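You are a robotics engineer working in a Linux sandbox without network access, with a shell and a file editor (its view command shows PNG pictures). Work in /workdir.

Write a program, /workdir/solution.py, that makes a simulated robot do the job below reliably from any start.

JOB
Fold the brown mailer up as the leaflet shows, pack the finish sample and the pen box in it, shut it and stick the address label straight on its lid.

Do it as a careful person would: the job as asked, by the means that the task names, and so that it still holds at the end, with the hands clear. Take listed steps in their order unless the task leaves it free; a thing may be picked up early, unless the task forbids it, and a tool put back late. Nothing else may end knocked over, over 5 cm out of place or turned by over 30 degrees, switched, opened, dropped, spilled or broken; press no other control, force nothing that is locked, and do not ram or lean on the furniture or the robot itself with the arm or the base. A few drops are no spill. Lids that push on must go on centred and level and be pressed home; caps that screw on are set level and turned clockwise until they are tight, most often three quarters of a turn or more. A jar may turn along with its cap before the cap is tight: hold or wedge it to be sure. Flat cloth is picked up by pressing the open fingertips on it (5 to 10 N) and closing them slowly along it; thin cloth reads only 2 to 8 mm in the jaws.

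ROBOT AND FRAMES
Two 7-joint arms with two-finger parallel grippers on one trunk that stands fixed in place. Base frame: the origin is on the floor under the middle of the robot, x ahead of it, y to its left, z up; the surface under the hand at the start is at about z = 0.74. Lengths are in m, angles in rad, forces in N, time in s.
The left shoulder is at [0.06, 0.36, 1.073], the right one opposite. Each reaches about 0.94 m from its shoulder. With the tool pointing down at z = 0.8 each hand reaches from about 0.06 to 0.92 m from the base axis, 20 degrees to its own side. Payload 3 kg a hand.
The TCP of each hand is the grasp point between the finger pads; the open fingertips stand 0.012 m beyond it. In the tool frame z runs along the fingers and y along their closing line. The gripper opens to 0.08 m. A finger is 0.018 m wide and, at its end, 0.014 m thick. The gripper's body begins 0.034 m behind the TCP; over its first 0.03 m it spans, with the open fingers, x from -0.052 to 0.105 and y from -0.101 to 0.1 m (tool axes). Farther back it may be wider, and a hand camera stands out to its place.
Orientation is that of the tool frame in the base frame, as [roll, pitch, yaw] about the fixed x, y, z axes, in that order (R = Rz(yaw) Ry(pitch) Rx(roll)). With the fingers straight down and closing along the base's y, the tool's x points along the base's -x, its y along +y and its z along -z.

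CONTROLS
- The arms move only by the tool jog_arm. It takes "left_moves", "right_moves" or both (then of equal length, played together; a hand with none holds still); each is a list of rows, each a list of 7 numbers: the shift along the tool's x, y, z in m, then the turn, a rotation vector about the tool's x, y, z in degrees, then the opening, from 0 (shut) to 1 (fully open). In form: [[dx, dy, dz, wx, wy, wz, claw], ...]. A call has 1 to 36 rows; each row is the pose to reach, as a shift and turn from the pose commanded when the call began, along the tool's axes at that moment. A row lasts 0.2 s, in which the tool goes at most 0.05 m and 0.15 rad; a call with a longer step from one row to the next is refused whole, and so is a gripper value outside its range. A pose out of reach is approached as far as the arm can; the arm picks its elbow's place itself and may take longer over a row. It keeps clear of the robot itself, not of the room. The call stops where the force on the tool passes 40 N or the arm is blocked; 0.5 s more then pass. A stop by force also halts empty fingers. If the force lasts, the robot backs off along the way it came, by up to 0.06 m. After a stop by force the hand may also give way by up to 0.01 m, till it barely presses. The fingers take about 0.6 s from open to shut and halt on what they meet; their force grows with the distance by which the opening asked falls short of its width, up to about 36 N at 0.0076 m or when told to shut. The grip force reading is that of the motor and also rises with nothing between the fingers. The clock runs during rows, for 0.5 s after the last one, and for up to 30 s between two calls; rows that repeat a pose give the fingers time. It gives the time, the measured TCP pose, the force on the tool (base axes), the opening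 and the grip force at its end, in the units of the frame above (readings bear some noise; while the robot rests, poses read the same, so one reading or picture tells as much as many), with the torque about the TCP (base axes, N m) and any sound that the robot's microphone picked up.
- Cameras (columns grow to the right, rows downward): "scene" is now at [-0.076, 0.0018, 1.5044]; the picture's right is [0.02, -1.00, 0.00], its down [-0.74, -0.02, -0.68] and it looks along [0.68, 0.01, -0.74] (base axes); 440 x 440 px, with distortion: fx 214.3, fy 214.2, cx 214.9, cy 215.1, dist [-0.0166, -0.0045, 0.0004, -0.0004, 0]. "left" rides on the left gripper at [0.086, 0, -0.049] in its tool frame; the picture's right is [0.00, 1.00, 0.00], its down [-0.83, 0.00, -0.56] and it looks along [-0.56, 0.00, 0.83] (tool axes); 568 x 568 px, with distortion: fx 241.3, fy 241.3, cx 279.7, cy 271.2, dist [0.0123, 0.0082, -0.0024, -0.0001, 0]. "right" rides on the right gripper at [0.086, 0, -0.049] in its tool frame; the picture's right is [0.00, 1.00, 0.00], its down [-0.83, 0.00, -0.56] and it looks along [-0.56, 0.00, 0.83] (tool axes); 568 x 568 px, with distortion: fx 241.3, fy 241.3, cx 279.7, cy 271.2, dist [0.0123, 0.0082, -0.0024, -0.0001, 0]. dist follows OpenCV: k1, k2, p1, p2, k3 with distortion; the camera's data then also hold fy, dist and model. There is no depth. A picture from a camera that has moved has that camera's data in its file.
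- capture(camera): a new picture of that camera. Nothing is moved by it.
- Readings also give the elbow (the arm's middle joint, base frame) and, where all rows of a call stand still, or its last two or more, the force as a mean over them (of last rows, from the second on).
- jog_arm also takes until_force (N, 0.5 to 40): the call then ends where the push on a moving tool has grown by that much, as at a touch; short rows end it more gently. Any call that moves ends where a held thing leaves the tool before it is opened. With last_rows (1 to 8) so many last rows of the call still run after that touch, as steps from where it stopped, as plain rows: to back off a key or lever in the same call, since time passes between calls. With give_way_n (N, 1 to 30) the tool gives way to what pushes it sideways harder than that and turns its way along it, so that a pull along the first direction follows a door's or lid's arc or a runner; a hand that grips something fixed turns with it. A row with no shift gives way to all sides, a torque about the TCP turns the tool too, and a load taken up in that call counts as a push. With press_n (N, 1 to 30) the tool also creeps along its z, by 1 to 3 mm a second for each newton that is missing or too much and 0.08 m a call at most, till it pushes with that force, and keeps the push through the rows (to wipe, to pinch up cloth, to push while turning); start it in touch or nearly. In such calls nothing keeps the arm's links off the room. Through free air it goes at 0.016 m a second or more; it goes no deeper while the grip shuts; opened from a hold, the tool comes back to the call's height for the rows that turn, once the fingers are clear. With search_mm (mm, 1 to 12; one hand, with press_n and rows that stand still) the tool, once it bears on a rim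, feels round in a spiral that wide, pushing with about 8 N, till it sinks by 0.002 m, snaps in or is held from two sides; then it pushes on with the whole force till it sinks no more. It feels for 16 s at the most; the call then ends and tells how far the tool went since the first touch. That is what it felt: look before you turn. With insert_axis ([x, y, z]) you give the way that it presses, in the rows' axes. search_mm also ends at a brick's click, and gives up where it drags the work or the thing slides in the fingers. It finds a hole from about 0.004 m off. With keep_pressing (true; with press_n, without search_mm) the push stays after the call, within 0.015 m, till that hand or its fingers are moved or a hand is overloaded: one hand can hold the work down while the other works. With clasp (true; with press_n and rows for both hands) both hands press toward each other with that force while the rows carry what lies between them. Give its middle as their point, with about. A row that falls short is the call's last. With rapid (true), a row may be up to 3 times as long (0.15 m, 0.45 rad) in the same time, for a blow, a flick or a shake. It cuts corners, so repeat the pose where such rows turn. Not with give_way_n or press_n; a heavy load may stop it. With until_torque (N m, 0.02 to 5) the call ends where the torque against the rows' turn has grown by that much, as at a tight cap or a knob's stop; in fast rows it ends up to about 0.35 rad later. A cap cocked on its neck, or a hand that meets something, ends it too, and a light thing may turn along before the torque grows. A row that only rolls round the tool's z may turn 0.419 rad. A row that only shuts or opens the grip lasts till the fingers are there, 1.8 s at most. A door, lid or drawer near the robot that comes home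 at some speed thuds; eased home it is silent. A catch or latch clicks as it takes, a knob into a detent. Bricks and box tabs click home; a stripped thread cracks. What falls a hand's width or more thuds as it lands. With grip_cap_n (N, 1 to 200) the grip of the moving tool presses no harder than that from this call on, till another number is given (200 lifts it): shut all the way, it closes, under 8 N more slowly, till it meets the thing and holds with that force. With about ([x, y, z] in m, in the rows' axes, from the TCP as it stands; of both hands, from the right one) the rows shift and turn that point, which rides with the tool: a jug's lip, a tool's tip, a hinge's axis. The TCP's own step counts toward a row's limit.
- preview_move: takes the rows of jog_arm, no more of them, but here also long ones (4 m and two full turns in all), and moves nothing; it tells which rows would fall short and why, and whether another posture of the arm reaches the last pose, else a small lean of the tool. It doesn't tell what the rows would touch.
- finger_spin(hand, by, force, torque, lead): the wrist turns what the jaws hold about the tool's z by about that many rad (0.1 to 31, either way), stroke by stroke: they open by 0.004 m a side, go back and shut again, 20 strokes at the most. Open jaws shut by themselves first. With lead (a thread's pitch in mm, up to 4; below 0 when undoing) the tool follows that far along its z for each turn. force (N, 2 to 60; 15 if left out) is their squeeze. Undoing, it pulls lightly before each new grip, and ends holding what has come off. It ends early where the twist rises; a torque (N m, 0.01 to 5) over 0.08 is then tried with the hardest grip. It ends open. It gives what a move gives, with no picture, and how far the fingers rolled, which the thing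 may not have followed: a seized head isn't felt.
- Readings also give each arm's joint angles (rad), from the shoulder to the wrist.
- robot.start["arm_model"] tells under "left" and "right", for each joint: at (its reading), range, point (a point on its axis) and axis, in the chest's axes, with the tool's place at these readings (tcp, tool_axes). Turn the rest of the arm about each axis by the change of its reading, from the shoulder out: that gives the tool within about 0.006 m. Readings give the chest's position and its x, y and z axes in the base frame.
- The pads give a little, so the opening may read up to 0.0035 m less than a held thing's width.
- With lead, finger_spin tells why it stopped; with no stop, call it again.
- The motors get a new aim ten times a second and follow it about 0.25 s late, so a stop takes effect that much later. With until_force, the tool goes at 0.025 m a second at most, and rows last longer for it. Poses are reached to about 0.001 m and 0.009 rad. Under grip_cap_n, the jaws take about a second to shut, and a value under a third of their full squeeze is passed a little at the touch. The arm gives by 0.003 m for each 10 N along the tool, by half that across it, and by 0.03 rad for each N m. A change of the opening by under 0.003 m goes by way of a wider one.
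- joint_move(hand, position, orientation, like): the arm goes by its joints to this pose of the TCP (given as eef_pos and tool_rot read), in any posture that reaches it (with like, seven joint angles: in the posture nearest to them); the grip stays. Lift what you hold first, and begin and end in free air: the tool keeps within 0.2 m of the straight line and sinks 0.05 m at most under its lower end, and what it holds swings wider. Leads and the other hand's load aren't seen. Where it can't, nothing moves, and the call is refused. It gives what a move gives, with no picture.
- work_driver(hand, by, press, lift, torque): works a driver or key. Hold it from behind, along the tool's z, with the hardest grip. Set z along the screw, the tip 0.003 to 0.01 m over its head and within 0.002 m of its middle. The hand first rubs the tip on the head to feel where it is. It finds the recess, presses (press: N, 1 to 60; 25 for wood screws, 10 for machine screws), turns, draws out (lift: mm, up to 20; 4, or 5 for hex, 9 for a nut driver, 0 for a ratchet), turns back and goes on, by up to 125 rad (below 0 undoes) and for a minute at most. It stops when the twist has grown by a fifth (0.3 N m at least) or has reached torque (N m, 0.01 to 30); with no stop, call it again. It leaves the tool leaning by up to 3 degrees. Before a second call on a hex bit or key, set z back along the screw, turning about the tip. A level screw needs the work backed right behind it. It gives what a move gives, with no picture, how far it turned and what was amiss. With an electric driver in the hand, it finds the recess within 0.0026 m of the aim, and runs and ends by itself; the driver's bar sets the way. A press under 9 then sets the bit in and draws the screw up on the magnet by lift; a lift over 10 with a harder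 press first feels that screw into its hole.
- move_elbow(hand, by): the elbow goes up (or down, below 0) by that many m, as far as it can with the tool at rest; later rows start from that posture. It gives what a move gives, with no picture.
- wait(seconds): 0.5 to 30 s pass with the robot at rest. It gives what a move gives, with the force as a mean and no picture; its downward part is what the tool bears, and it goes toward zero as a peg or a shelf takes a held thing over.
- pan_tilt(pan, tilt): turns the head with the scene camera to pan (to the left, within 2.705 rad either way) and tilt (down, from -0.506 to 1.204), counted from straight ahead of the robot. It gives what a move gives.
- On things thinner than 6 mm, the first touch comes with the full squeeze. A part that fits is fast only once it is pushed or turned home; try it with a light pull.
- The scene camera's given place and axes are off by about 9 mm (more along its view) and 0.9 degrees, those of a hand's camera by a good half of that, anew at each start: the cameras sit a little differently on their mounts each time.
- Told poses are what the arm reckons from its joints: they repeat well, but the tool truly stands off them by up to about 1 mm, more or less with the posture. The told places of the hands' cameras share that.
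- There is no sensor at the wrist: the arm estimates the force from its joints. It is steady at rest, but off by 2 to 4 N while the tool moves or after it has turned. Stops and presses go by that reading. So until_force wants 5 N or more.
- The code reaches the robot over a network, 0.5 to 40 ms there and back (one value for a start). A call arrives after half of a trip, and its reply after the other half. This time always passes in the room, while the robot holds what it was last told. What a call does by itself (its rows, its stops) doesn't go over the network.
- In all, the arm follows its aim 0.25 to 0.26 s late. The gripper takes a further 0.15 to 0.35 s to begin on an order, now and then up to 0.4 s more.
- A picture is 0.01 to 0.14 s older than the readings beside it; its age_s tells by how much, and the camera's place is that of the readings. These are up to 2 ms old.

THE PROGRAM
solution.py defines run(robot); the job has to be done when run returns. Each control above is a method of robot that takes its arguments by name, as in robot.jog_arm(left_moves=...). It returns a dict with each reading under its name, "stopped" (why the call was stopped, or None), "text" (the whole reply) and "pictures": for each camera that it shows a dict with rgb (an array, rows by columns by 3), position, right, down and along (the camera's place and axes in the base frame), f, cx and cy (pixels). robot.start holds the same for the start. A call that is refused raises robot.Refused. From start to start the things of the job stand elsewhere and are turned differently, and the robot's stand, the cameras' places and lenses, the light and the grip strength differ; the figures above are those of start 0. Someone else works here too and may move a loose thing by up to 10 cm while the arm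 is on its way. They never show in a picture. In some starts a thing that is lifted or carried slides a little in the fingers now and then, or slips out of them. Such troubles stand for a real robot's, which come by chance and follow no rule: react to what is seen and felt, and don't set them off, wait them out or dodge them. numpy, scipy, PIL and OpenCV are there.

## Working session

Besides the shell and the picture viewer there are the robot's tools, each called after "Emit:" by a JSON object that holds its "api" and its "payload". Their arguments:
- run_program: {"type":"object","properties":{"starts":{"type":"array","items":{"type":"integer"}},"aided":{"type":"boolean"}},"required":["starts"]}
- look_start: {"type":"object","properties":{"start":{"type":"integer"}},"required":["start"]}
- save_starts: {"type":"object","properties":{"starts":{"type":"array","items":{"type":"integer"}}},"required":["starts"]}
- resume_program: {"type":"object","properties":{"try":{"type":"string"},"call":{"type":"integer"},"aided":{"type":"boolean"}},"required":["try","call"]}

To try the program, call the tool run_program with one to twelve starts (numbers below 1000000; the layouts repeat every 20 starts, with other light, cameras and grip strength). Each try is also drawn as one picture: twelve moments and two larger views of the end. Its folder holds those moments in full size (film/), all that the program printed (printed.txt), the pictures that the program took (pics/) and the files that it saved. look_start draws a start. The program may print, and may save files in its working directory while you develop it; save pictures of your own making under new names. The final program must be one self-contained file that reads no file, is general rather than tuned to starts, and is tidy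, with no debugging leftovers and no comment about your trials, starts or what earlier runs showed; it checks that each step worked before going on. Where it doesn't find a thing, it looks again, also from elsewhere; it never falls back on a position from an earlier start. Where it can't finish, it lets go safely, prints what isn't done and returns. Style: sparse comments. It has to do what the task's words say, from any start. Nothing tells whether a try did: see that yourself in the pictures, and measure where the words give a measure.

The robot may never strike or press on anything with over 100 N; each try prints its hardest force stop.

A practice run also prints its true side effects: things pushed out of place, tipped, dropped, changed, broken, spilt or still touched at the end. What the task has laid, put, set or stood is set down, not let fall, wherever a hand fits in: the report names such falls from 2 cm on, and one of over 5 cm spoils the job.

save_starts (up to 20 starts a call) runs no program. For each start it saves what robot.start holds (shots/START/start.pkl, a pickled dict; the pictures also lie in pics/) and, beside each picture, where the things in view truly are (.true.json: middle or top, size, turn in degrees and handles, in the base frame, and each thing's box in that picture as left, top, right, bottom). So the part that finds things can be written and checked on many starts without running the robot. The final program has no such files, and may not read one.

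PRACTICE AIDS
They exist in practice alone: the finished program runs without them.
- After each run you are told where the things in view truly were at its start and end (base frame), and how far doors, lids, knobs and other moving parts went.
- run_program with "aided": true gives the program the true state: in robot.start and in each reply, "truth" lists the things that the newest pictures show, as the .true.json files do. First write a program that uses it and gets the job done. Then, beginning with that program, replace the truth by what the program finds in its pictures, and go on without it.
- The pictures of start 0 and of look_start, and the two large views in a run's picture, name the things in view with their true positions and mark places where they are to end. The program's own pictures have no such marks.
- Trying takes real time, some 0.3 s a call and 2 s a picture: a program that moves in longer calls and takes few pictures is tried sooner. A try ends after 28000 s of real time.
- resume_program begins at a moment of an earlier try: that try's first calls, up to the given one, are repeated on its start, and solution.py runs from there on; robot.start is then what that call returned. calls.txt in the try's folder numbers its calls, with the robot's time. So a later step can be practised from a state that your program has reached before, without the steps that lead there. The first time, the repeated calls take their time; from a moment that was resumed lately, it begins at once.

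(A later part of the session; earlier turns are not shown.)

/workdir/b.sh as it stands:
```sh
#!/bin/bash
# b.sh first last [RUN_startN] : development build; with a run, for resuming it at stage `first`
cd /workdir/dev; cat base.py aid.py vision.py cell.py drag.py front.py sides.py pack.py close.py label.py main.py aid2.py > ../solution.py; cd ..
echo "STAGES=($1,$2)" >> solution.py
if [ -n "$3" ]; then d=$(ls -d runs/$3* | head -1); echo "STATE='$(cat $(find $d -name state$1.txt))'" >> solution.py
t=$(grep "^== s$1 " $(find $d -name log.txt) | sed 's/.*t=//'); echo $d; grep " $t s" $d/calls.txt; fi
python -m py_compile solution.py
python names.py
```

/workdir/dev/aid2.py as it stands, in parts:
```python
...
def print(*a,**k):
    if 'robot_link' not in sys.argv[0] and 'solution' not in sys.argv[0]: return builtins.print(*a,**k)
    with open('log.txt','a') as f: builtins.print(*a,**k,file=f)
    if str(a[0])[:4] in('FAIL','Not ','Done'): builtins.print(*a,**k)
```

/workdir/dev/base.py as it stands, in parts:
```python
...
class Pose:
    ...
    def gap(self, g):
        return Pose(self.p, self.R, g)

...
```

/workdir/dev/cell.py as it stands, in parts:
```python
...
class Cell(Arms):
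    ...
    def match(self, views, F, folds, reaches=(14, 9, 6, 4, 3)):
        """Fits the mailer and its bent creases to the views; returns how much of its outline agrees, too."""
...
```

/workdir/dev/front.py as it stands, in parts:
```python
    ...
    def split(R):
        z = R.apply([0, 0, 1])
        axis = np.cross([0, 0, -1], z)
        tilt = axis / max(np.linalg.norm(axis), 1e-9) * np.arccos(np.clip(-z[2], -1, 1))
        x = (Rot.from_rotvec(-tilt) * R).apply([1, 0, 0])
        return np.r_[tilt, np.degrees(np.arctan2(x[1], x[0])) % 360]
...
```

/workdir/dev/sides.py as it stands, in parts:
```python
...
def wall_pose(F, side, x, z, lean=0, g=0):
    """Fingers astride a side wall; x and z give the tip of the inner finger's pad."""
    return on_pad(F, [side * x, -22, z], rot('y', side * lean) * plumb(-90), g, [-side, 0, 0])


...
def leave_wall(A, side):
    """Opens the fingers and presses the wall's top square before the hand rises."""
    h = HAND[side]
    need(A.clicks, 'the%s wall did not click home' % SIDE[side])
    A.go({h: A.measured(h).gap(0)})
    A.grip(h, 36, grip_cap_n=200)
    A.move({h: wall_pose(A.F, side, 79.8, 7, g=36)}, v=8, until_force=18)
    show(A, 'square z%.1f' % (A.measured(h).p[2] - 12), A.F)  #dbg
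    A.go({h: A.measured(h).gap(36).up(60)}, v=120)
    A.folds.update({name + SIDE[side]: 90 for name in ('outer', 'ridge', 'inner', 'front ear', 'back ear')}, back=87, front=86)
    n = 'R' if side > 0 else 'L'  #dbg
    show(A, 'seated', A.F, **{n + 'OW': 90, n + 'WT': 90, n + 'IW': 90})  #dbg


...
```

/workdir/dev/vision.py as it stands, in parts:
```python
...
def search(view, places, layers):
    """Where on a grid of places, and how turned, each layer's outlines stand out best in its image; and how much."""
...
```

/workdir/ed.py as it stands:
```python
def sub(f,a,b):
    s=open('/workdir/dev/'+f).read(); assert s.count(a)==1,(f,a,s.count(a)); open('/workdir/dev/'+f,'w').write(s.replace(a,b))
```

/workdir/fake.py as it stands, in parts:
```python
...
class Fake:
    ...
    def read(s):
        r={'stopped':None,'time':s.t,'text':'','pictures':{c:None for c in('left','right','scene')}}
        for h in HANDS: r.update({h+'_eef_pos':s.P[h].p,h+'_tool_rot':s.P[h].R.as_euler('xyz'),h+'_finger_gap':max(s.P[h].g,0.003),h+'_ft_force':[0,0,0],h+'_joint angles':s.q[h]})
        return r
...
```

```bash
cd /workdir && ls -d runs/09[5-9]* runs/10[0-4]* | tr '\n' ' '; for f in $(grep -l "^square\|^seated" $(find runs/10[0-6]_* -name log.txt)); do echo $f; grep -h -B1 -A1 "^square" $f | cut -c1-130 | grep -v "^--"; done | head -40
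```

```text
runs/095_start55 runs/096_start1003 runs/096_start140 runs/096_start20004 runs/096_start258 runs/096_start315 runs/096_start4556 runs/096_start543210 runs/096_start712 runs/096_start777777 runs/096_start90013 runs/101_start543210 runs/102_start2001 runs/102_start2002 runs/102_start2016 runs/102_start315 runs/103_start258 runs/104_start258 runs/103_start258/log.txt
runs/104_start258/log.txt
runs/105_start2001/log.txt
STOP 314.1 stopped in row 12 (left hand): the force on the tool changed by as much as was asked; the  [] []
square z16.0 t=314 M(-2 -2 2) 3/0  l(0 1 1|36.5) r(7 -2 2|4.2)
seated t=315 M(-3 -2 2) 3/0 LIW=90 LOW=90 LWT=89 l(0 2 -2|36.5) r(7 -2 1|4.2)
STOP 371.4 stopped in row 14 (right hand): the force on the tool changed by as much as was asked; the [] []
square z15.9 t=371 M(-1 0 3) 0/1  l(0 -1 -2|2.9) r(0 0 2|36.5)
seated t=373 M(-1 0 3) 0/1 RIW=89 ROW=90 RWT=91 l(-1 0 -1|2.9) r(0 2 -1|36.5)
runs/105_start2016/log.txt
STOP 314.1 stopped in row 11 (left hand): the force on the tool changed by as much as was asked; the  [] []
square z15.7 t=314 M(-2 -1 2) 2/1  l(0 -1 2|36.5) r(1 -5 5|4.3) SINGl[0.5,0.3,-0.1,2.7,0.1,0.1,0.3]
seated t=315 M(-2 -2 2) 2/1 LIW=90 LOW=90 LWT=90 l(0 0 -1|36.5) r(2 -5 6|4.3)
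STOP 377.1 stopped in row 14 (right hand): the force on the tool changed by as much as was asked; the [] []
square z16.0 t=377 M(0 -2 2) -0/0 RFE=89 l(4 3 3|3.0) r(2 2 0|36.5)
seated t=378 M(0 -2 2) -0/1 RIW=89 ROW=90 RWT=90 l(3 4 5|3.0) r(0 0 -2|36.5)
runs/105_start315/log.txt
STOP 369.0 stopped in row 14 (left hand): the force on the tool changed by as much as was asked; the  [] []
square z16.3 t=369 M(-2 -1 2) 3/0 LIW=90 l(-1 4 0|36.5) r(-1 0 2|4.3)
seated t=370 M(-3 -2 2) 3/0 LIW=90 LOW=90 LWT=90 l(3 2 -2|36.5) r(-3 0 2|4.3)
STOP 426.2 stopped in row 14 (right hand): the force on the tool changed by as much as was asked; the [] []
square z15.6 t=426 M(-1 0 2) 0/0  l(-1 4 -3|2.7) r(0 -2 2|36.5)
seated t=427 M(1 1 4) 0/2 RIW=92 ROW=90 RWT=87 l(-2 4 0|2.7) r(2 -4 -1|36.2)
runs/106_start2001/log.txt
STOP 353.3 stopped in row 13 (left hand): the force on the tool changed by as much as was asked; the  [] []
square z15.8 t=353 M(-2 -2 2) 3/0 LIW=89 l(-1 0 1|36.5) r(9 1 2|4.2)
seated t=354 M(-3 -2 2) 3/0 LIW=89 LOW=90 LWT=90 l(2 1 -1|36.5) r(8 1 3|4.2)
STOP 411.9 stopped in row 14 (right hand): the force on the tool changed by as much as was asked; the [] []
square z16.2 t=412 M(-1 -1 2) -0/0  l(2 -3 -2|2.9) r(-1 -1 2|36.5)
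seated t=413 M(-1 -1 2) -0/1 RIW=89 ROW=90 RWT=90 l(2 -2 0|2.9) r(-1 0 0|36.5)
```

```bash
cd /workdir && W=120 ./lg 103_start258 | tail -12; echo; W=120 ./lg 104_start258 | tail -8; head -3 runs/104_start258/calls.txt; grep -c . runs/104_start258/calls.txt; grep "^== s" runs/104_start258/log.txt
```

```text
free t=326 M(1 -1 2) -0/0 RBE=103 [89.7 80.8 99.5 82.4 89.5 89.4] l(-4 -2 30|9.5)e(1 2 11/1) r(-3 1 -3|72.1)
behind t=328 M(1 -1 2) -0/0  [89.6 81.3 99.1 82.5 88.0 89.5 89.4] l(-3 -4 30|9.5)e(1 3 11/1) r(-2 1 -2|72.1)
in t=331 M(1 -1 2) -0/0 RFE=137 [89.6 82.1 98.3 82.6 89.4 89.4] l(-2 -3 28|9.5)e(1 3 11/1) r(-3 1 -5|72.1)
pinch t=333 M(1 0 2) 1/0 RFE=172 [89.6 84.8 95.7 87.0 89.4 89.4] l(-2 -2 27|9.5)e(1 3 10/1) r(-2 0 -3|4.2)
z16.0 d2.2 t=337 M(1 1 2) 1/0  [89.6 89.6 90.8 87.1 88.0 89.4 89.4] l(-3 -2 32|9.5)e(1 3 12/1) r(-1 2 -3|4.2)
pre t=337 M(1 1 2) 1/0  [89.6 89.6 90.8 87.1 88.0 89.4] l(-3 -2 32|9.5)e(1 3 12/1) r(-1 2 -3|4.2)
unload t=337 M(0 1 2) 1/0  [89.6 89.7 90.7 87.1 88.0 89.4] l(-1 -3 3|9.5) r(-3 3 -4|4.2)
open t=338 M(-1 -1 2) 3/0  [89.5 88.5 90.8 86.9 88.0 89.4] l(-1 -1 1|24.5) r(-3 2 -2|3.8)
palm z15.8 t=340 M(-1 -1 2) 3/0  [90.4 90.5 89.9 86.9 88.0 90.0] l(-1 0 24|24.5)e(2 3 10/1) r(-4 1 -2|3.8)
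squeeze t=343 M(-1 -2 2) 3/0  [89.7 89.5 91.0 86.9 88.0 89.5] l(0 1 0|9.1) r(-2 1 -2|3.8)
seated t=346 M(-1 -2 2) 3/0  [89.5 88.0 91.3 86.9 88.0 89.4] l(0 0 -2|36.0) r(-1 0 -4|3.8)
FAILED enough

pre t=336 M(-1 2 2) 1/0 L=7 RBE=103 RFE=172 [90.1 80.9 99.5 86.8 87.6 89.6] l(-4 -1 31|9.1) r(-3 3 -3|4.2)
unload t=337 M(-1 2 2) 1/0  [90.1 80.9 99.5 86.8 87.6 89.6] l(-3 -1 30|9.1) r(-3 2 -3|4.2)
open t=339 M(-4 0 2) 4/0  [89.6 79.8 99.4 86.8 87.6 89.4] l(-1 0 -1|24.1) r(-4 2 -3|4.2)
STOP 340.4 stopped in row 7 (left hand): the force on the tool passed its limit at 43 N (the readings [] []
palm z15.9 t=340 M(-3 0 2) 4/0  [89.5 91.3 88.0 86.8 87.5 89.4] l(-1 1 2|24.1) r(-4 1 -2|4.2)
squeeze t=343 M(-3 0 1) 3/0  [90.0 91.7 88.8 86.8 87.5 89.5] l(-2 2 0|9.5) r(0 0 -2|4.2)
seated t=346 M(-4 0 2) 4/0  [89.5 90.4 89.0 86.8 87.5 89.4] l(0 -1 -1|36.0) r(-2 1 -4|4.2)
FAILED enough
1 0.1 s capture
2 4.9 s jog_arm
3 4.9 s capture
217
```

```bash
cd /workdir && cat > /tmp/e.py <<'EOF'
from ed import sub
sub('sides.py', "wall_pose(A.F, side, 79.8, 7, g=36)", "wall_pose(A.F, side, 79.8, 7).gap(36)")
EOF
PYTHONPATH=. python /tmp/e.py; cat > big.py <<'EOF'
import re,glob,sys
for f in sorted(glob.glob(f'runs/{sys.argv[1]}_*/log.txt')):
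    s=''
    for l in open(f):
        if l.startswith('== '): s=l.split()[1]
        m=re.match(r'loc#\d+ t=\d+ (\S+) d\((\S+) (\S+) (\S+)\)',l)
        if m and (max(abs(float(m[2])),abs(float(m[3])))>16 or abs(float(m[4]))>9): print(f[5:-8],s,l.strip()[:70])
EOF
python big.py '1[01]?'; python big.py 096; W=130 ./lg 110_start3163 2 3 | grep -v "^loc" | head -20; W=130 ./lg 110_start3142 2 2
```

```text
105_start315 s2 loc#13 t=110 0.95 d(21.0 -1.5 5.7) err(0.0 -1.1 0.1)
105_start315 s2 loc#14 t=129 0.98 d(30.1 10.2 8.6) err(0.0 -1.5 -0.4)
107_start2001 s10 loc#5 t=407 0.21 d(22.2 1.8 -7.3) err(-65.4 -1.3 -3.4)
108_start2001 s10 loc#12 t=452 0.22 d(-18.3 2.4 0.9) err(69.8 -1.6 0.8) FW=81/90
108_start2001 s10 loc#13 t=452 0.97 d(7.7 -37.9 -0.1) err(-0.2 -1.0 -0.2)
109_start2001 s10 loc#21 t=511 0.68 d(26.9 -41.5 26.3) err(-0.8 -0.5 -0.7)
109_start2001 s10 loc#24 t=517 0.20 d(10.5 -19.4 8.1) err(-7.0 18.8 -20.5)
109_start2001 s10 loc#25 t=517 0.20 d(8.7 10.2 -18.3) err(-74.5 -31.4 -89.0)
110_start3100 s2 loc#11 t=79 0.99 d(-19.1 10.9 -6.5)
110_start3163 s2 loc#16 t=141 0.92 d(43.4 15.3 12.5)
096_start1003 s2 loc#15 t=135 0.92 d(39.7 12.5 12.2)
096_start90013 s2 loc#13 t=122 0.96 d(42.2 14.3 12.7)
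== s2 [0.3,0.4,-0.4,2.2,0.3,0.6,1.2] [0.1,0.0,-0.0,2.5,0.0,0.6,1.5] t=72.8
dragged 274 t=93  l(0 2 9|0.0)e(2 0 4/0) r(2 -4 11|0.0)e(2 -2 5/1)
dragged 280 t=111  l(-6 -2 11|0.0)e(-1 0 4/0) r(4 -3 12|0.0)e(4 0 5/1)
STOP 120.5 stopped in row 10 (left hand): the force on the tool passed its limit at 40 N (the reading [] []
dragged 286 t=120  l(1 -3 -1|14.1) r(-1 -1 4|0.0)
dragged 283 t=138  l(-4 -1 12|0.0)e(0 1 4/0) r(6 1 13|0.0)e(2 2 4/1)
dragged 267 t=157  l(-2 -2 10|0.0)e(0 1 4/0) r(2 5 11|0.0)e(0 4 5/0)
dragged 289 t=169  l(3 1 12|0.0)e(1 2 4/0) r(3 4 10|0.0)e(0 4 5/0)
== s3 [0.6,-0.1,-0.3,2.8,0.2,0.7,0.5] [0.3,0.1,0.4,2.5,0.2,0.7,0.8] t=171.6
under t=186  l(1 -1 8|55.9)e(1 2 4/0) r(1 -2 -2|54.3)
STOP 186.4 stopped in row 2 (left hand): the force on the tool passed its limit at 40 N (the readings [] []
fgrip t=192  l(2 -1 0|55.9) r(0 -1 -1|2.7)
STOP 196.6 stopped in row 7 (right hand): the force on the tool changed by as much as was asked; the  [] []
r35 t=197  l(1 0 1|55.9) r(2 0 1|2.7)
f122 t=207  FW? l(1 0 0|55.9) r(3 1 2|2.7)
loose t=212  FW? l(3 -1 -3|38.0) r(0 0 0|23.6)
== s2 [0.6,0.5,-0.7,2.2,0.5,0.6,1.0] [-0.2,0.1,-0.1,2.5,0.0,0.6,1.1] t=58.9
loc#10 t=65 0.98 d(-0.6 0.1 0.0)
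STOP 80.8 stopped in row 12 (right hand): the force on the tool passed its limit at 40 N (the readin [] []
dragged 253 t=81  l(-1 0 1|0.0) r(0 0 1|0.0)
loc#11 t=84 0.96 d(2.4 3.3 -0.8)
dragged 288 t=98  l(6 6 13|0.0)e(1 3 5/1) r(7 -4 15|0.0)e(1 1 5/0)
loc#12 t=101 0.97 d(5.7 2.9 -1.2)
```

```bash
cd /workdir && grep -h "^label [0-9]" runs/{096,102,105,106}_*/log.txt | awk '{printf "%s ", $NF}'; echo; for f in runs/{096,110}_*/log.txt; do python - $f <<'EOF'
import re,sys
import numpy as np
t=open(sys.argv[1]).read(); o=[]
for n in('fin','pen','add'):
    a=re.search(n+r'\((\S+) (\S+) ',t); b=re.search(r'\n'+n+r' .*?\((\S+) (\S+) ',t)
    o.append('%s %.0f'%(n,np.hypot(float(a[1])-float(b[1]),float(a[2])-float(b[2]))) if a and b else n+' ?')
s1=t[t.index('== s1 '):t.index('== s2 ')] if '== s2 ' in t else ''
print(sys.argv[1][9:-8],*o,'looks',len(re.findall(r'\n(fin|pen) ',s1)),end=' | ')
EOF
done
```

```text
-0.2 0.0 -1.2 0.6 -0.5 1.4 -0.8 -1.4 -0.0 0.7 0.3 -0.8 
start1003 fin 10 pen 254 add 5 looks 10 | start140 fin 7 pen 140 add 2 looks 8 | start20004 fin 10 pen 298 add 4 looks 8 | start258 fin 5 pen 349 add 3 looks 11 | start315 fin ? pen ? add ? looks 0 | start4556 fin 6 pen 237 add 4 looks 8 | start543210 fin 9 pen 92 add 1 looks 9 | start712 fin 7 pen 229 add 2 looks 8 | start777777 fin 11 pen 228 add 2 looks 10 | start90013 fin 12 pen 228 add 2 looks 8 | start3100 fin 2 pen 144 add 4 looks 8 | start3121 fin 8 pen 3 add 5 looks 9 | start3142 fin 7 pen 3 add 2 looks 8 | start3163 fin 9 pen 41 add 1 looks 10 | start3184 fin 8 pen 306 add 6 looks 8 | start3205 fin 12 pen 13 add 1 looks 10 | start3226 fin 5 pen 3 add 3 looks 8 | start3247 fin 5 pen 302 add 4 looks 9 | start3268 fin 10 pen 249 add 5 looks 8 | start3289 fin 8 pen 224 add 169 looks 8 | 
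```

```bash
cd /workdir && W=110 ./lg 110_start3289 0 1 | grep -v grey | head -12; W=110 ./lg 110_start3163 0 1 | grep -v grey | sed -n '4,20p'
```

```text
== s0 [-0.0,-0.1,-0.0,2.2,0.0,1.0,-0.1] [0.2,0.1,0.1,2.1,-0.0,1.0,0.3] t=0.0
survey 0.98 [-0.9, -10.9, 0.3, -2.8, 4.1, 13.9, 0.4, -0.1, -0.0, 0.1, -0.6, -2.3, -10.0, 9.2, 0.3, 0.0, 0.0, -
edge 295.3 [-6.4, 3.4, -11.1, 0.4, -0.2, 0.7, -0.0, -0.7]
fin(607 369 -48) pen(607 213 120) add(309 -664 -168)
== s1 [-0.1,-0.0,0.1,2.2,0.0,1.0,-0.0] [0.1,-0.0,-0.1,2.2,0.0,1.0,0.0] t=13.5
add 0.28 0.47 top 75 (455 -579 -90) 
add 0.59 0.99 top 75 (404 -330 -65) 
pen 0.42 0.18 top 17 (547 429 129) 
fin 0.81 0.99 top 17 (615 371 -55) 
carried t=39  l(-1 1 -1|53.4) r(3 3 -2|80.0)
pen 0.43 0.22 top 34 (498 461 -182) 
fin 0.87 0.99 top 17 (589 449 -180) 
fin(646 291 -102) pen(418 285 -138) add(438 -310 -84)
== s1 [-0.1,-0.0,0.1,2.2,0.0,1.0,-0.0] [0.1,-0.0,-0.1,2.2,0.0,1.0,-0.0] t=12.4
add 0.47 0.99 top 75 (437 -311 -84) 
pen 0.42 0.17 top 17 (458 274 -84) 
fin 0.93 0.99 top 17 (655 291 -96) 
pen 1.07 0.99 top 17 (418 284 -140) 
fin 0.92 0.99 top 17 (613 298 -90) 
carried t=46  l(2 -1 -2|53.2) r(0 1 2|80.2)
pen 0.51 0.12 top 17 (565 511 77) 
fin 0.88 0.99 top 17 (589 449 -180) 
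pen 0.90 0.99 top 17 (418 285 -141) 
carried t=62  l(1 -2 -2|25.1) r(0 2 1|80.2)
pen 0.99 0.99 top 34 (609 448 -90) 
fin 0.78 0.89 top 17 (589 449 -180) 
pen 1.29 0.99 top 34 (609 449 -90) 
```

```bash
cd /workdir && ./b.sh 0 99 && grep -n "79.8, 7" solution.py
```

```text
1065:    A.move({h: wall_pose(A.F, side, 79.8, 7).gap(36)}, v=8, until_force=18)
```

Emit:
{"api": "run_program", "payload": {"starts": [3184,3310,3331,3352,3373,3394,3415,3436,3457,3478,3499]}}

```text
start 3184: the program ran to its end; ended at 463 s after 294 calls; force stops 0; side effects: none; picture: runs/111_start3184/film.png
truly, at the start (base frame, m): brown mailer middle [0.389, 0.091, 0.741], turned -73.0 degrees; finish sample middle [0.409, 0.392, 0.748], turned -152.0 degrees; brown mailer inside top [0.393, 0.092, 0.743], turned -73.0 degrees; pen box middle [0.626, 0.315, 0.748], turned 13.0 degrees; address label middle [0.594, -0.272, 0.815], turned -68.0 degrees; brown mailer right inner wall middle [0.44, -0.08, 0.741], turned to -0.0 degrees (shut 90.0, open 0.0); label feeder middle [0.634, -0.256, 0.777], turned -68.0 degrees; brown mailer left inner wall middle [0.339, 0.261, 0.741], turned to -0.0 degrees (shut 90.0, open 0.0); brown mailer right wall top middle [0.431, -0.049, 0.741], turned to -0.0 degrees (shut 90.0, open 0.0); brown mailer left wall top middle [0.348, 0.231, 0.741], turned to -0.0 degrees (shut 90.0, open 0.0); brown mailer left back ear middle [0.436, 0.212, 0.741], turned to 0.0 degrees (shut 90.0, open 0.0); brown mailer right back ear middle [0.495, 0.015, 0.741], turned to 0.0 degrees (shut 90.0, open 0.0); brown mailer right outer wall middle [0.421, -0.017, 0.741], turned to -0.0 degrees (shut 90.0, open 0.0); brown mailer left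 outer wall middle [0.357, 0.199, 0.741], turned to -0.0 degrees (shut 90.0, open 0.0); brown mailer left lid wing middle [0.517, 0.226, 0.741], turned to 0.0 degrees (shut 90.0, open 0.0); brown mailer right lid wing middle [0.57, 0.047, 0.741], turned to 0.0 degrees (shut 90.0, open 0.0)
truly, at the end (base frame, m): brown mailer middle [0.482, 0.107, 0.741], turned -87.0 degrees; finish sample middle [0.483, 0.109, 0.751], turned -177.0 degrees; brown mailer inside top [0.486, 0.108, 0.743], turned -87.0 degrees; pen box middle [0.502, 0.11, 0.768], turned 92.0 degrees; address label middle [0.594, -0.272, 0.815], turned -68.0 degrees; brown mailer tuck flap middle [0.481, 0.107, 0.902], turned to 62.5 degrees (shut 90.0, open 0.0); brown mailer lid middle [0.519, 0.109, 0.849], turned to 13.6 degrees (shut 90.0, open 0.0); brown mailer left lid wing middle [0.495, 0.175, 0.844], turned to 103.3 degrees (shut 90.0, open 0.0); brown mailer right lid wing middle [0.502, 0.038, 0.843], turned to 93.8 degrees (shut 90.0, open 0.0); brown mailer left wall top middle [0.477, 0.187, 0.801], turned to 89.0 degrees (shut 90.0, open 0.0); brown mailer left outer wall middle [0.477, 0.191, 0.771], turned to 89.5 degrees (shut 90.0, open 0.0); brown mailer left inner wall middle [0.477, 0.184, 0.772], turned to 90.3 degrees (shut 90.0, open 0.0); brown mailer right wall top middle [0.486, 0.027, 0.801], turned to 89.9 degrees (shut 90.0, open 0.0); brown mailer back wall middle [0.532, 0.11, 0.771], turned to 91.3 degrees (shut 90.0, open 0.0); brown mailer right inner wall middle [0.486, 0.031, 0.772], turned to 89.4 degrees (shut 90.0, open 0.0); brown mailer front wall middle [0.43, 0.104, 0.771], turned to 89.8 degrees (shut 90.0, open 0.0)
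truly, parts that move: brown mailer right inner wall turns from 90 (shut) to 0 (open) degrees: -0 at the start, -0 to 109.2 on the way, 89.4 at the end; brown mailer left inner wall turns from 90 (shut) to 0 (open) degrees: -0 at the start, -0 to 121.5 on the way, 90.3 at the end; brown mailer right wall top turns from 90 (shut) to 0 (open) degrees: -0 at the start, -0 to 98.2 on the way, 89.9 at the end; brown mailer left wall top turns from 90 (shut) to 0 (open) degrees: -0 at the start, -0.3 to 90.7 on the way, 89 at the end; brown mailer left back ear turns from 90 (shut) to 0 (open) degrees: 0 at the start, -1.1 to 172 on the way, 89.5 at the end; brown mailer right back ear turns from 90 (shut) to 0 (open) degrees: 0 at the start, -8.7 to 172 on the way, 89.4 at the end; brown mailer right outer wall turns from 90 (shut) to 0 (open) degrees: -0 at the start, -3.8 to 90.7 on the way, 89.5 at the end; brown mailer left outer wall turns from 90 (shut) to 0 (open) degrees: -0 at the start, -0.2 to 90.6 on the way, 89.5 at the end
FAILED a move was cut short: stopped in row 4 (right hand): the held thing left the tool; the com

start 3310: the program ran to its end; ended at 634 s after 395 calls; force stops 0; side effects: none; picture: runs/111_start3310/film.png
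truly, at the start (base frame, m): brown mailer middle [0.44, -0.015, 0.741], turned -151.0 degrees; finish sample middle [0.387, 0.272, 0.748], turned 35.0 degrees; brown mailer inside top [0.442, -0.018, 0.743], turned -151.0 degrees; pen box middle [0.57, 0.247, 0.748], turned 92.0 degrees; address label middle [0.471, -0.465, 0.815], turned -63.0 degrees; leaflet middle [0.808, -0.1, 0.873], turned -90.0 degrees; brown mailer tuck flap middle [0.555, -0.221, 0.741], turned to -0.0 degrees (shut 90.0, open 0.0); brown mailer left lid wing middle [0.6, -0.11, 0.741], turned to 0.0 degrees (shut 90.0, open 0.0); brown mailer lid middle [0.518, -0.155, 0.741], turned to -0.0 degrees (shut 90.0, open 0.0); brown mailer left back ear middle [0.568, -0.035, 0.741], turned to 0.0 degrees (shut 90.0, open 0.0); brown mailer left front ear middle [0.491, 0.104, 0.741], turned to -0.0 degrees (shut 90.0, open 0.0); brown mailer back wall middle [0.479, -0.086, 0.741], turned to -0.0 degrees (shut 90.0, open 0.0); brown mailer left inner wall middle [0.595, 0.071, 0.741], turned to -0.0 degrees (shut 90.0, open 0.0); brown mailer right lid wing middle [0.436, -0.201, 0.741], turned to 0.0 degrees (shut 90.0, open 0.0); label feeder middle [0.509, -0.445, 0.777], turned -63.0 degrees; brown mailer left wall top middle [0.567, 0.056, 0.741], turned to -0.0 degrees (shut 90.0, open 0.0)
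truly, at the end (base frame, m): brown mailer middle [0.453, 0.109, 0.741], turned -88.0 degrees; address label middle [0.454, 0.088, 0.8], turned -88.0 degrees; label feeder middle [0.509, -0.445, 0.777], turned -63.0 degrees; brown mailer left wall top middle [0.45, 0.189, 0.801], turned to 88.2 degrees (shut 90.0, open 0.0); brown mailer left outer wall middle [0.45, 0.193, 0.771], turned to 89.5 degrees (shut 90.0, open 0.0); brown mailer left lid wing middle [0.453, 0.176, 0.777], turned to 103.2 degrees (shut 90.0, open 0.0); brown mailer left inner wall middle [0.45, 0.186, 0.772], turned to 91.1 degrees (shut 90.0, open 0.0); brown mailer left front ear middle [0.418, 0.188, 0.772], turned to 89.5 degrees (shut 90.0, open 0.0); brown mailer lid middle [0.455, 0.109, 0.798], turned to 93.1 degrees (shut 90.0, open 0.0); brown mailer back wall middle [0.505, 0.111, 0.771], turned to 89.5 degrees (shut 90.0, open 0.0); leaflet middle [0.808, -0.1, 0.873], turned -90.0 degrees; painted swatch middle [0.865, 0.42, 0.749], turned -109.0 degrees; brown mailer tuck flap middle [0.405, 0.107, 0.77], turned to 86.1 degrees (shut 90.0, open 0.0); brown mailer front wall middle [0.398, 0.107, 0.77], turned to 83.7 degrees (shut 90.0, open 0.0); brown mailer right wall top middle [0.456, 0.029, 0.801], turned to 90.5 degrees (shut 90.0, open 0.0); brown mailer right lid wing middle [0.459, 0.039, 0.777], turned to 93.8 degrees (shut 90.0, open 0.0)
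truly, parts that move: brown mailer tuck flap turns from 90 (shut) to 0 (open) degrees: -0 at the start, -29.5 to 115.7 on the way, 86.1 at the end; brown mailer left lid wing turns from 90 (shut) to 0 (open) degrees: 0 at the start, 0 to 172 on the way, 103.2 at the end; brown mailer lid turns from 90 (shut) to 0 (open) degrees: -0 at the start, -2.2 to 93.1 on the way, 93.1 at the end; brown mailer left back ear turns from 90 (shut) to 0 (open) degrees: 0 at the start, -1 to 172 on the way, 89.5 at the end; brown mailer left front ear turns from 90 (shut) to 0 (open) degrees: -0 at the start, -0.1 to 172 on the way, 89.5 at the end; brown mailer back wall turns from 90 (shut) to 0 (open) degrees: -0 at the start, -3.3 to 96.4 on the way, 89.5 at the end; brown mailer left inner wall turns from 90 (shut) to 0 (open) degrees: -0 at the start, -0 to 121.8 on the way, 91.1 at the end; brown mailer right lid wing turns from 90 (shut) to 0 (open) degrees: 0 at the start, -0.2 to 172 on the way, 93.8 at the end

start 3331: the program ran to its end; ended at 686 s after 419 calls; force stops 0; side effects: none; picture: runs/111_start3331/film.png
truly, at the start (base frame, m): brown mailer middle [0.557, 0.035, 0.741], turned 114.0 degrees; finish sample middle [0.468, 0.354, 0.748], turned -18.0 degrees; brown mailer inside top [0.553, 0.034, 0.743], turned 114.0 degrees; pen box middle [0.67, 0.307, 0.748], turned 99.0 degrees; address label middle [0.379, -0.281, 0.815], turned -82.0 degrees; brown mailer left back ear middle [0.526, -0.091, 0.741], turned to 0.0 degrees (shut 90.0, open 0.0); brown mailer left lid wing middle [0.448, -0.115, 0.741], turned to 0.0 degrees (shut 90.0, open 0.0); brown mailer back wall middle [0.483, 0.002, 0.741], turned to -0.0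 degrees (shut 90.0, open 0.0); brown mailer lid middle [0.41, -0.03, 0.741], turned to -0.0 degrees (shut 90.0, open 0.0); brown mailer left outer wall middle [0.603, -0.068, 0.741], turned to -0.0 degrees (shut 90.0, open 0.0); brown mailer tuck flap middle [0.341, -0.061, 0.741], turned to -0.0 degrees (shut 90.0, open 0.0); brown mailer left wall top middle [0.616, -0.098, 0.741], turned to -0.0 degrees (shut 90.0, open 0.0); label feeder middle [0.422, -0.276, 0.777], turned -82.0 degrees; brown mailer left inner wall middle [0.629, -0.127, 0.741], turned to -0.0 degrees (shut 90.0, open 0.0); brown mailer right lid wing middle [0.372, 0.055, 0.741], turned to 0.0 degrees (shut 90.0, open 0.0); brown mailer right back ear middle [0.443, 0.096, 0.741], turned to 0.0 degrees (shut 90.0, open 0.0)
truly, at the end (base frame, m): brown mailer middle [0.488, 0.093, 0.741], turned -90.0 degrees; address label middle [0.491, 0.075, 0.8], turned -90.0 degrees; label feeder middle [0.422, -0.276, 0.777], turned -82.0 degrees; brown mailer left wall top middle [0.488, 0.173, 0.801], turned to 89.7 degrees (shut 90.0, open 0.0); brown mailer left outer wall middle [0.488, 0.177, 0.771], turned to 89.5 degrees (shut 90.0, open 0.0); brown mailer left inner wall middle [0.488, 0.17, 0.772], turned to 89.6 degrees (shut 90.0, open 0.0); brown mailer left lid wing middle [0.491, 0.16, 0.777], turned to 103.1 degrees (shut 90.0, open 0.0); brown mailer left front ear middle [0.456, 0.173, 0.772], turned to 89.4 degrees (shut 90.0, open 0.0); brown mailer lid middle [0.49, 0.093, 0.798], turned to 93.2 degrees (shut 90.0, open 0.0); brown mailer back wall middle [0.54, 0.093, 0.771], turned to 89.4 degrees (shut 90.0, open 0.0); brown mailer tuck flap middle [0.44, 0.093, 0.77],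 turned to 85.9 degrees (shut 90.0, open 0.0); brown mailer front wall middle [0.433, 0.093, 0.77], turned to 83.6 degrees (shut 90.0, open 0.0); brown mailer right wall top middle [0.488, 0.013, 0.801], turned to 88.9 degrees (shut 90.0, open 0.0); brown mailer right lid wing middle [0.491, 0.026, 0.777], turned to 103.1 degrees (shut 90.0, open 0.0); leaflet middle [0.858, -0.082, 0.873], turned -87.0 degrees; brown mailer right inner wall middle [0.488, 0.017, 0.772], turned to 90.4 degrees (shut 90.0, open 0.0)
truly, parts that move: brown mailer left back ear turns from 90 (shut) to 0 (open) degrees: 0 at the start, -1 to 172 on the way, 89.5 at the end; brown mailer left lid wing turns from 90 (shut) to 0 (open) degrees: 0 at the start, 0 to 172 on the way, 103.1 at the end; brown mailer back wall turns from 90 (shut) to 0 (open) degrees: -0 at the start, -2.9 to 96.3 on the way, 89.4 at the end; brown mailer lid turns from 90 (shut) to 0 (open) degrees: -0 at the start, -1.8 to 93.2 on the way, 93.2 at the end; brown mailer left outer wall turns from 90 (shut) to 0 (open) degrees: -0 at the start, -0.3 to 90.6 on the way, 89.5 at the end; brown mailer tuck flap turns from 90 (shut) to 0 (open) degrees: -0 at the start, -30.8 to 113.7 on the way, 85.9 at the end; brown mailer left wall top turns from 90 (shut) to 0 (open) degrees: -0 at the start, -0.2 to 90.6 on the way, 89.7 at the end; brown mailer left inner wall turns from 90 (shut) to 0 (open) degrees: -0 at the start, -0 to 121.5 on the way, 89.6 at the end

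start 3352: the program ran to its end; ended at 615 s after 384 calls; force stops 0; side effects: none; picture: runs/111_start3352/film.png
truly, at the start (base frame, m): brown mailer middle [0.501, -0.041, 0.741], turned -118.0 degrees; finish sample middle [0.344, 0.233, 0.748], turned -120.0 degrees; brown mailer inside top [0.505, -0.043, 0.743], turned -118.0 degrees; pen box middle [0.528, 0.239, 0.748], turned 122.0 degrees; address label middle [0.547, -0.362, 0.815], turned -56.0 degrees; brown mailer left inner wall middle [0.585, 0.116, 0.741], turned to -0.0 degrees (shut 90.0, open 0.0); label feeder middle [0.583, -0.338, 0.777], turned -56.0 degrees; brown mailer left wall top middle [0.57, 0.088, 0.741], turned to -0.0 degrees (shut 90.0, open 0.0); brown mailer right back ear middle [0.523, -0.168, 0.741], turned to 0.0 degrees (shut 90.0, open 0.0); brown mailer right inner wall middle [0.417, -0.198, 0.741], turned to -0.0 degrees (shut 90.0, open 0.0); brown mailer right wall top middle [0.432, -0.169, 0.741], turned to -0.0 degrees (shut 90.0, open 0.0); brown mailer right outer wall middle [0.448, -0.14, 0.741], turned to -0.0 degrees (shut 90.0, open 0.0); brown mailer right lid wing middle [0.599, -0.199, 0.741], turned to 0.0 degrees (shut 90.0, open 0.0); brown mailer left outer wall middle [0.554, 0.059, 0.741], turned to -0.0 degrees (shut 90.0, open 0.0); brown mailer left front ear middle [0.479, 0.087, 0.741], turned to -0.0 degrees (shut 90.0, open 0.0); brown mailer back wall middle [0.573, -0.079, 0.741], turned to -0.0 degrees (shut 90.0, open 0.0)
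truly, at the end (base frame, m): brown mailer middle [0.493, 0.12, 0.741], turned -89.0 degrees; address label middle [0.495, 0.1, 0.8], turned -89.0 degrees; label feeder middle [0.583, -0.338, 0.777], turned -56.0 degrees; brown mailer left wall top middle [0.492, 0.2, 0.801], turned to 88.1 degrees (shut 90.0, open 0.0); brown mailer left outer wall middle [0.492, 0.203, 0.771], turned to 89.5 degrees (shut 90.0, open 0.0); brown mailer left lid wing middle [0.495, 0.187, 0.777], turned to 103.2 degrees (shut 90.0, open 0.0); brown mailer left inner wall middle [0.492, 0.196, 0.772], turned to 91.2 degrees (shut 90.0, open 0.0); brown mailer left front ear middle [0.459, 0.199, 0.772], turned to 89.4 degrees (shut 90.0, open 0.0); brown mailer lid middle [0.495, 0.12, 0.798], turned to 93.6 degrees (shut 90.0, open 0.0); brown mailer back wall middle [0.545, 0.12, 0.771], turned to 89.0 degrees (shut 90.0, open 0.0); brown mailer tuck flap middle [0.445, 0.119, 0.77], turned to 85.5 degrees (shut 90.0, open 0.0); brown mailer front wall middle [0.438, 0.119, 0.77], turned to 83.5 degrees (shut 90.0, open 0.0); brown mailer right wall top middle [0.493, 0.039, 0.801], turned to 89.7 degrees (shut 90.0, open 0.0); brown mailer right lid wing middle [0.497, 0.052, 0.777], turned to 101.8 degrees (shut 90.0, open 0.0); brown mailer right inner wall middle [0.493, 0.043, 0.772], turned to 89.6 degrees (shut 90.0, open 0.0); brown mailer right outer wall middle [0.494, 0.036, 0.771], turned to 89.5 degrees (shut 90.0, open 0.0)
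truly, parts that move: brown mailer left inner wall turns from 90 (shut) to 0 (open) degrees: -0 at the start, -0 to 121.4 on the way, 91.2 at the end; brown mailer left wall top turns from 90 (shut) to 0 (open) degrees: -0 at the start, -0.4 to 89.1 on the way, 88.1 at the end; brown mailer right back ear turns from 90 (shut) to 0 (open) degrees: 0 at the start, -8.5 to 172 on the way, 89.8 at the end; brown mailer right inner wall turns from 90 (shut) to 0 (open) degrees: -0 at the start, -0 to 111.4 on the way, 89.6 at the end; brown mailer right wall top turns from 90 (shut) to 0 (open) degrees: -0 at the start, -0.3 to 98.2 on the way, 89.7 at the end; brown mailer right outer wall turns from 90 (shut) to 0 (open) degrees: -0 at the start, -2.8 to 90.8 on the way, 89.5 at the end; brown mailer right lid wing turns from 90 (shut) to 0 (open) degrees: 0 at the start, 0 to 172 on the way, 101.8 at the end; brown mailer left outer wall turns from 90 (shut) to 0 (open) degrees: -0 at the start, -0.4 to 90.6 on the way, 89.5 at the end

start 3373: the program ran to its end; ended at 665 s after 409 calls; force stops 1, the hardest at 40 N; side effects: none; picture: runs/111_start3373/film.png
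truly, at the start (base frame, m): brown mailer middle [0.499, -0.042, 0.741], turned 70.0 degrees; finish sample middle [0.448, 0.384, 0.748], turned -58.0 degrees; brown mailer inside top [0.495, -0.041, 0.743], turned 70.0 degrees; pen box middle [0.436, 0.179, 0.748], turned 136.0 degrees; address label middle [0.538, -0.314, 0.815], turned -120.0 degrees; label feeder middle [0.576, -0.336, 0.777], turned -120.0 degrees; brown mailer left front ear middle [0.539, -0.165, 0.741], turned to -0.0 degrees (shut 90.0, open 0.0); brown mailer right inner wall middle [0.559, 0.125, 0.741], turned to -0.0 degrees (shut 90.0, open 0.0); leaflet middle [0.825, -0.091, 0.873], turned -91.0 degrees; brown mailer right wall top middle [0.548, 0.095, 0.741], turned to -0.0 degrees (shut 90.0, open 0.0); brown mailer left inner wall middle [0.439, -0.209, 0.741], turned to -0.0 degrees (shut 90.0, open 0.0); brown mailer left wall top middle [0.45, -0.179, 0.741], turned to -0.0 degrees (shut 90.0, open 0.0); brown mailer left outer wall middle [0.461, -0.148, 0.741], turned to -0.0 degrees (shut 90.0, open 0.0); brown mailer front wall middle [0.575, -0.069, 0.741], turned to 0.0 degrees (shut 90.0, open 0.0); brown mailer right outer wall middle [0.537, 0.064, 0.741], turned to -0.0 degrees (shut 90.0, open 0.0); brown mailer right back ear middle [0.459, 0.081, 0.741], turned to 0.0 degrees (shut 90.0, open 0.0)
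truly, at the end (base frame, m): brown mailer middle [0.479, 0.095, 0.741], turned -90.0 degrees; address label middle [0.481, 0.076, 0.8], turned -92.0 degrees; label feeder middle [0.576, -0.336, 0.777], turned -120.0 degrees; brown mailer left wall top middle [0.48, 0.175, 0.801], turned to 89.0 degrees (shut 90.0, open 0.0); brown mailer left outer wall middle [0.48, 0.178, 0.771], turned to 89.5 degrees (shut 90.0, open 0.0); brown mailer left inner wall middle [0.48, 0.171, 0.772], turned to 90.3 degrees (shut 90.0, open 0.0); brown mailer left lid wing middle [0.482, 0.162, 0.777], turned to 103.3 degrees (shut 90.0, open 0.0); brown mailer left front ear middle [0.448, 0.175, 0.772], turned to 89.6 degrees (shut 90.0, open 0.0); brown mailer lid middle [0.481, 0.095, 0.798], turned to 93.0 degrees (shut 90.0, open 0.0); brown mailer back wall middle [0.531, 0.094, 0.771], turned to 89.6 degrees (shut 90.0, open 0.0); brown mailer tuck flap middle [0.431, 0.095, 0.77], turned to 86.2 degrees (shut 90.0, open 0.0); brown mailer front wall middle [0.425, 0.095, 0.771], turned to 84.2 degrees (shut 90.0, open 0.0); leaflet middle [0.825, -0.091, 0.873], turned -91.0 degrees; brown mailer right wall top middle [0.478, 0.015, 0.8], turned to 92.5 degrees (shut 90.0, open 0.0); brown mailer right lid wing middle [0.481, 0.028, 0.777], turned to 103.2 degrees (shut 90.0, open 0.0); sealed lacquer tin middle [0.905, -0.53, 0.778], turned -62.0 degrees
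truly, parts that move: brown mailer left front ear turns from 90 (shut) to 0 (open) degrees: -0 at the start, -0.1 to 172 on the way, 89.6 at the end; brown mailer right inner wall turns from 90 (shut) to 0 (open) degrees: -0 at the start, -0 to 109.5 on the way, 86.8 at the end; brown mailer right wall top turns from 90 (shut) to 0 (open) degrees: -0 at the start, -0.1 to 94.2 on the way, 92.5 at the end; brown mailer left inner wall turns from 90 (shut) to 0 (open) degrees: -0 at the start, -0 to 121.8 on the way, 90.3 at the end; brown mailer left wall top turns from 90 (shut) to 0 (open) degrees: -0 at the start, -0.3 to 90.2 on the way, 89 at the end; brown mailer left outer wall turns from 90 (shut) to 0 (open) degrees: -0 at the start, -0.3 to 90.6 on the way, 89.5 at the end; brown mailer front wall turns from 90 (shut) to 0 (open) degrees: 0 at the start, 0 to 121.7 on the way, 84.2 at the end; brown mailer right outer wall turns from 90 (shut) to 0 (open) degrees: -0 at the start, -2.6 to 90.9 on the way, 89.5 at the end

start 3394: the program ran to its end; ended at 575 s after 365 calls; force stops 0; side effects: none; picture: runs/111_start3394/film.png
truly, at the start (base frame, m): brown mailer middle [0.419, 0.04, 0.741], turned -69.0 degrees; finish sample middle [0.464, 0.452, 0.748], turned 156.0 degrees; brown mailer inside top [0.423, 0.041, 0.743], turned -69.0 degrees; pen box middle [0.58, 0.296, 0.748], turned 154.0 degrees; address label middle [0.475, -0.264, 0.815], turned -70.0 degrees; label feeder middle [0.515, -0.249, 0.777], turned -70.0 degrees; brown mailer left lid wing middle [0.537, 0.184, 0.741], turned to 0.0 degrees (shut 90.0, open 0.0); brown mailer right inner wall middle [0.482, -0.127, 0.741], turned to -0.0 degrees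 (shut 90.0, open 0.0); leaflet middle [0.828, 0.009, 0.873], turned -104.0 degrees; brown mailer left back ear middle [0.457, 0.164, 0.741], turned to 0.0 degrees (shut 90.0, open 0.0); brown mailer right back ear middle [0.53, -0.028, 0.741], turned to 0.0 degrees (shut 90.0, open 0.0); brown mailer right wall top middle [0.47, -0.097, 0.741], turned to -0.0 degrees (shut 90.0, open 0.0); brown mailer right lid wing middle [0.602, 0.009, 0.741], turned to 0.0 degrees (shut 90.0, open 0.0); brown mailer tuck flap middle [0.64, 0.123, 0.741], turned to -0.0 degrees (shut 90.0, open 0.0); brown mailer right outer wall middle [0.459, -0.066, 0.741], turned to -0.0 degrees (shut 90.0, open 0.0); brown mailer lid middle [0.569, 0.096, 0.741], turned to -0.0 degrees (shut 90.0, open 0.0)
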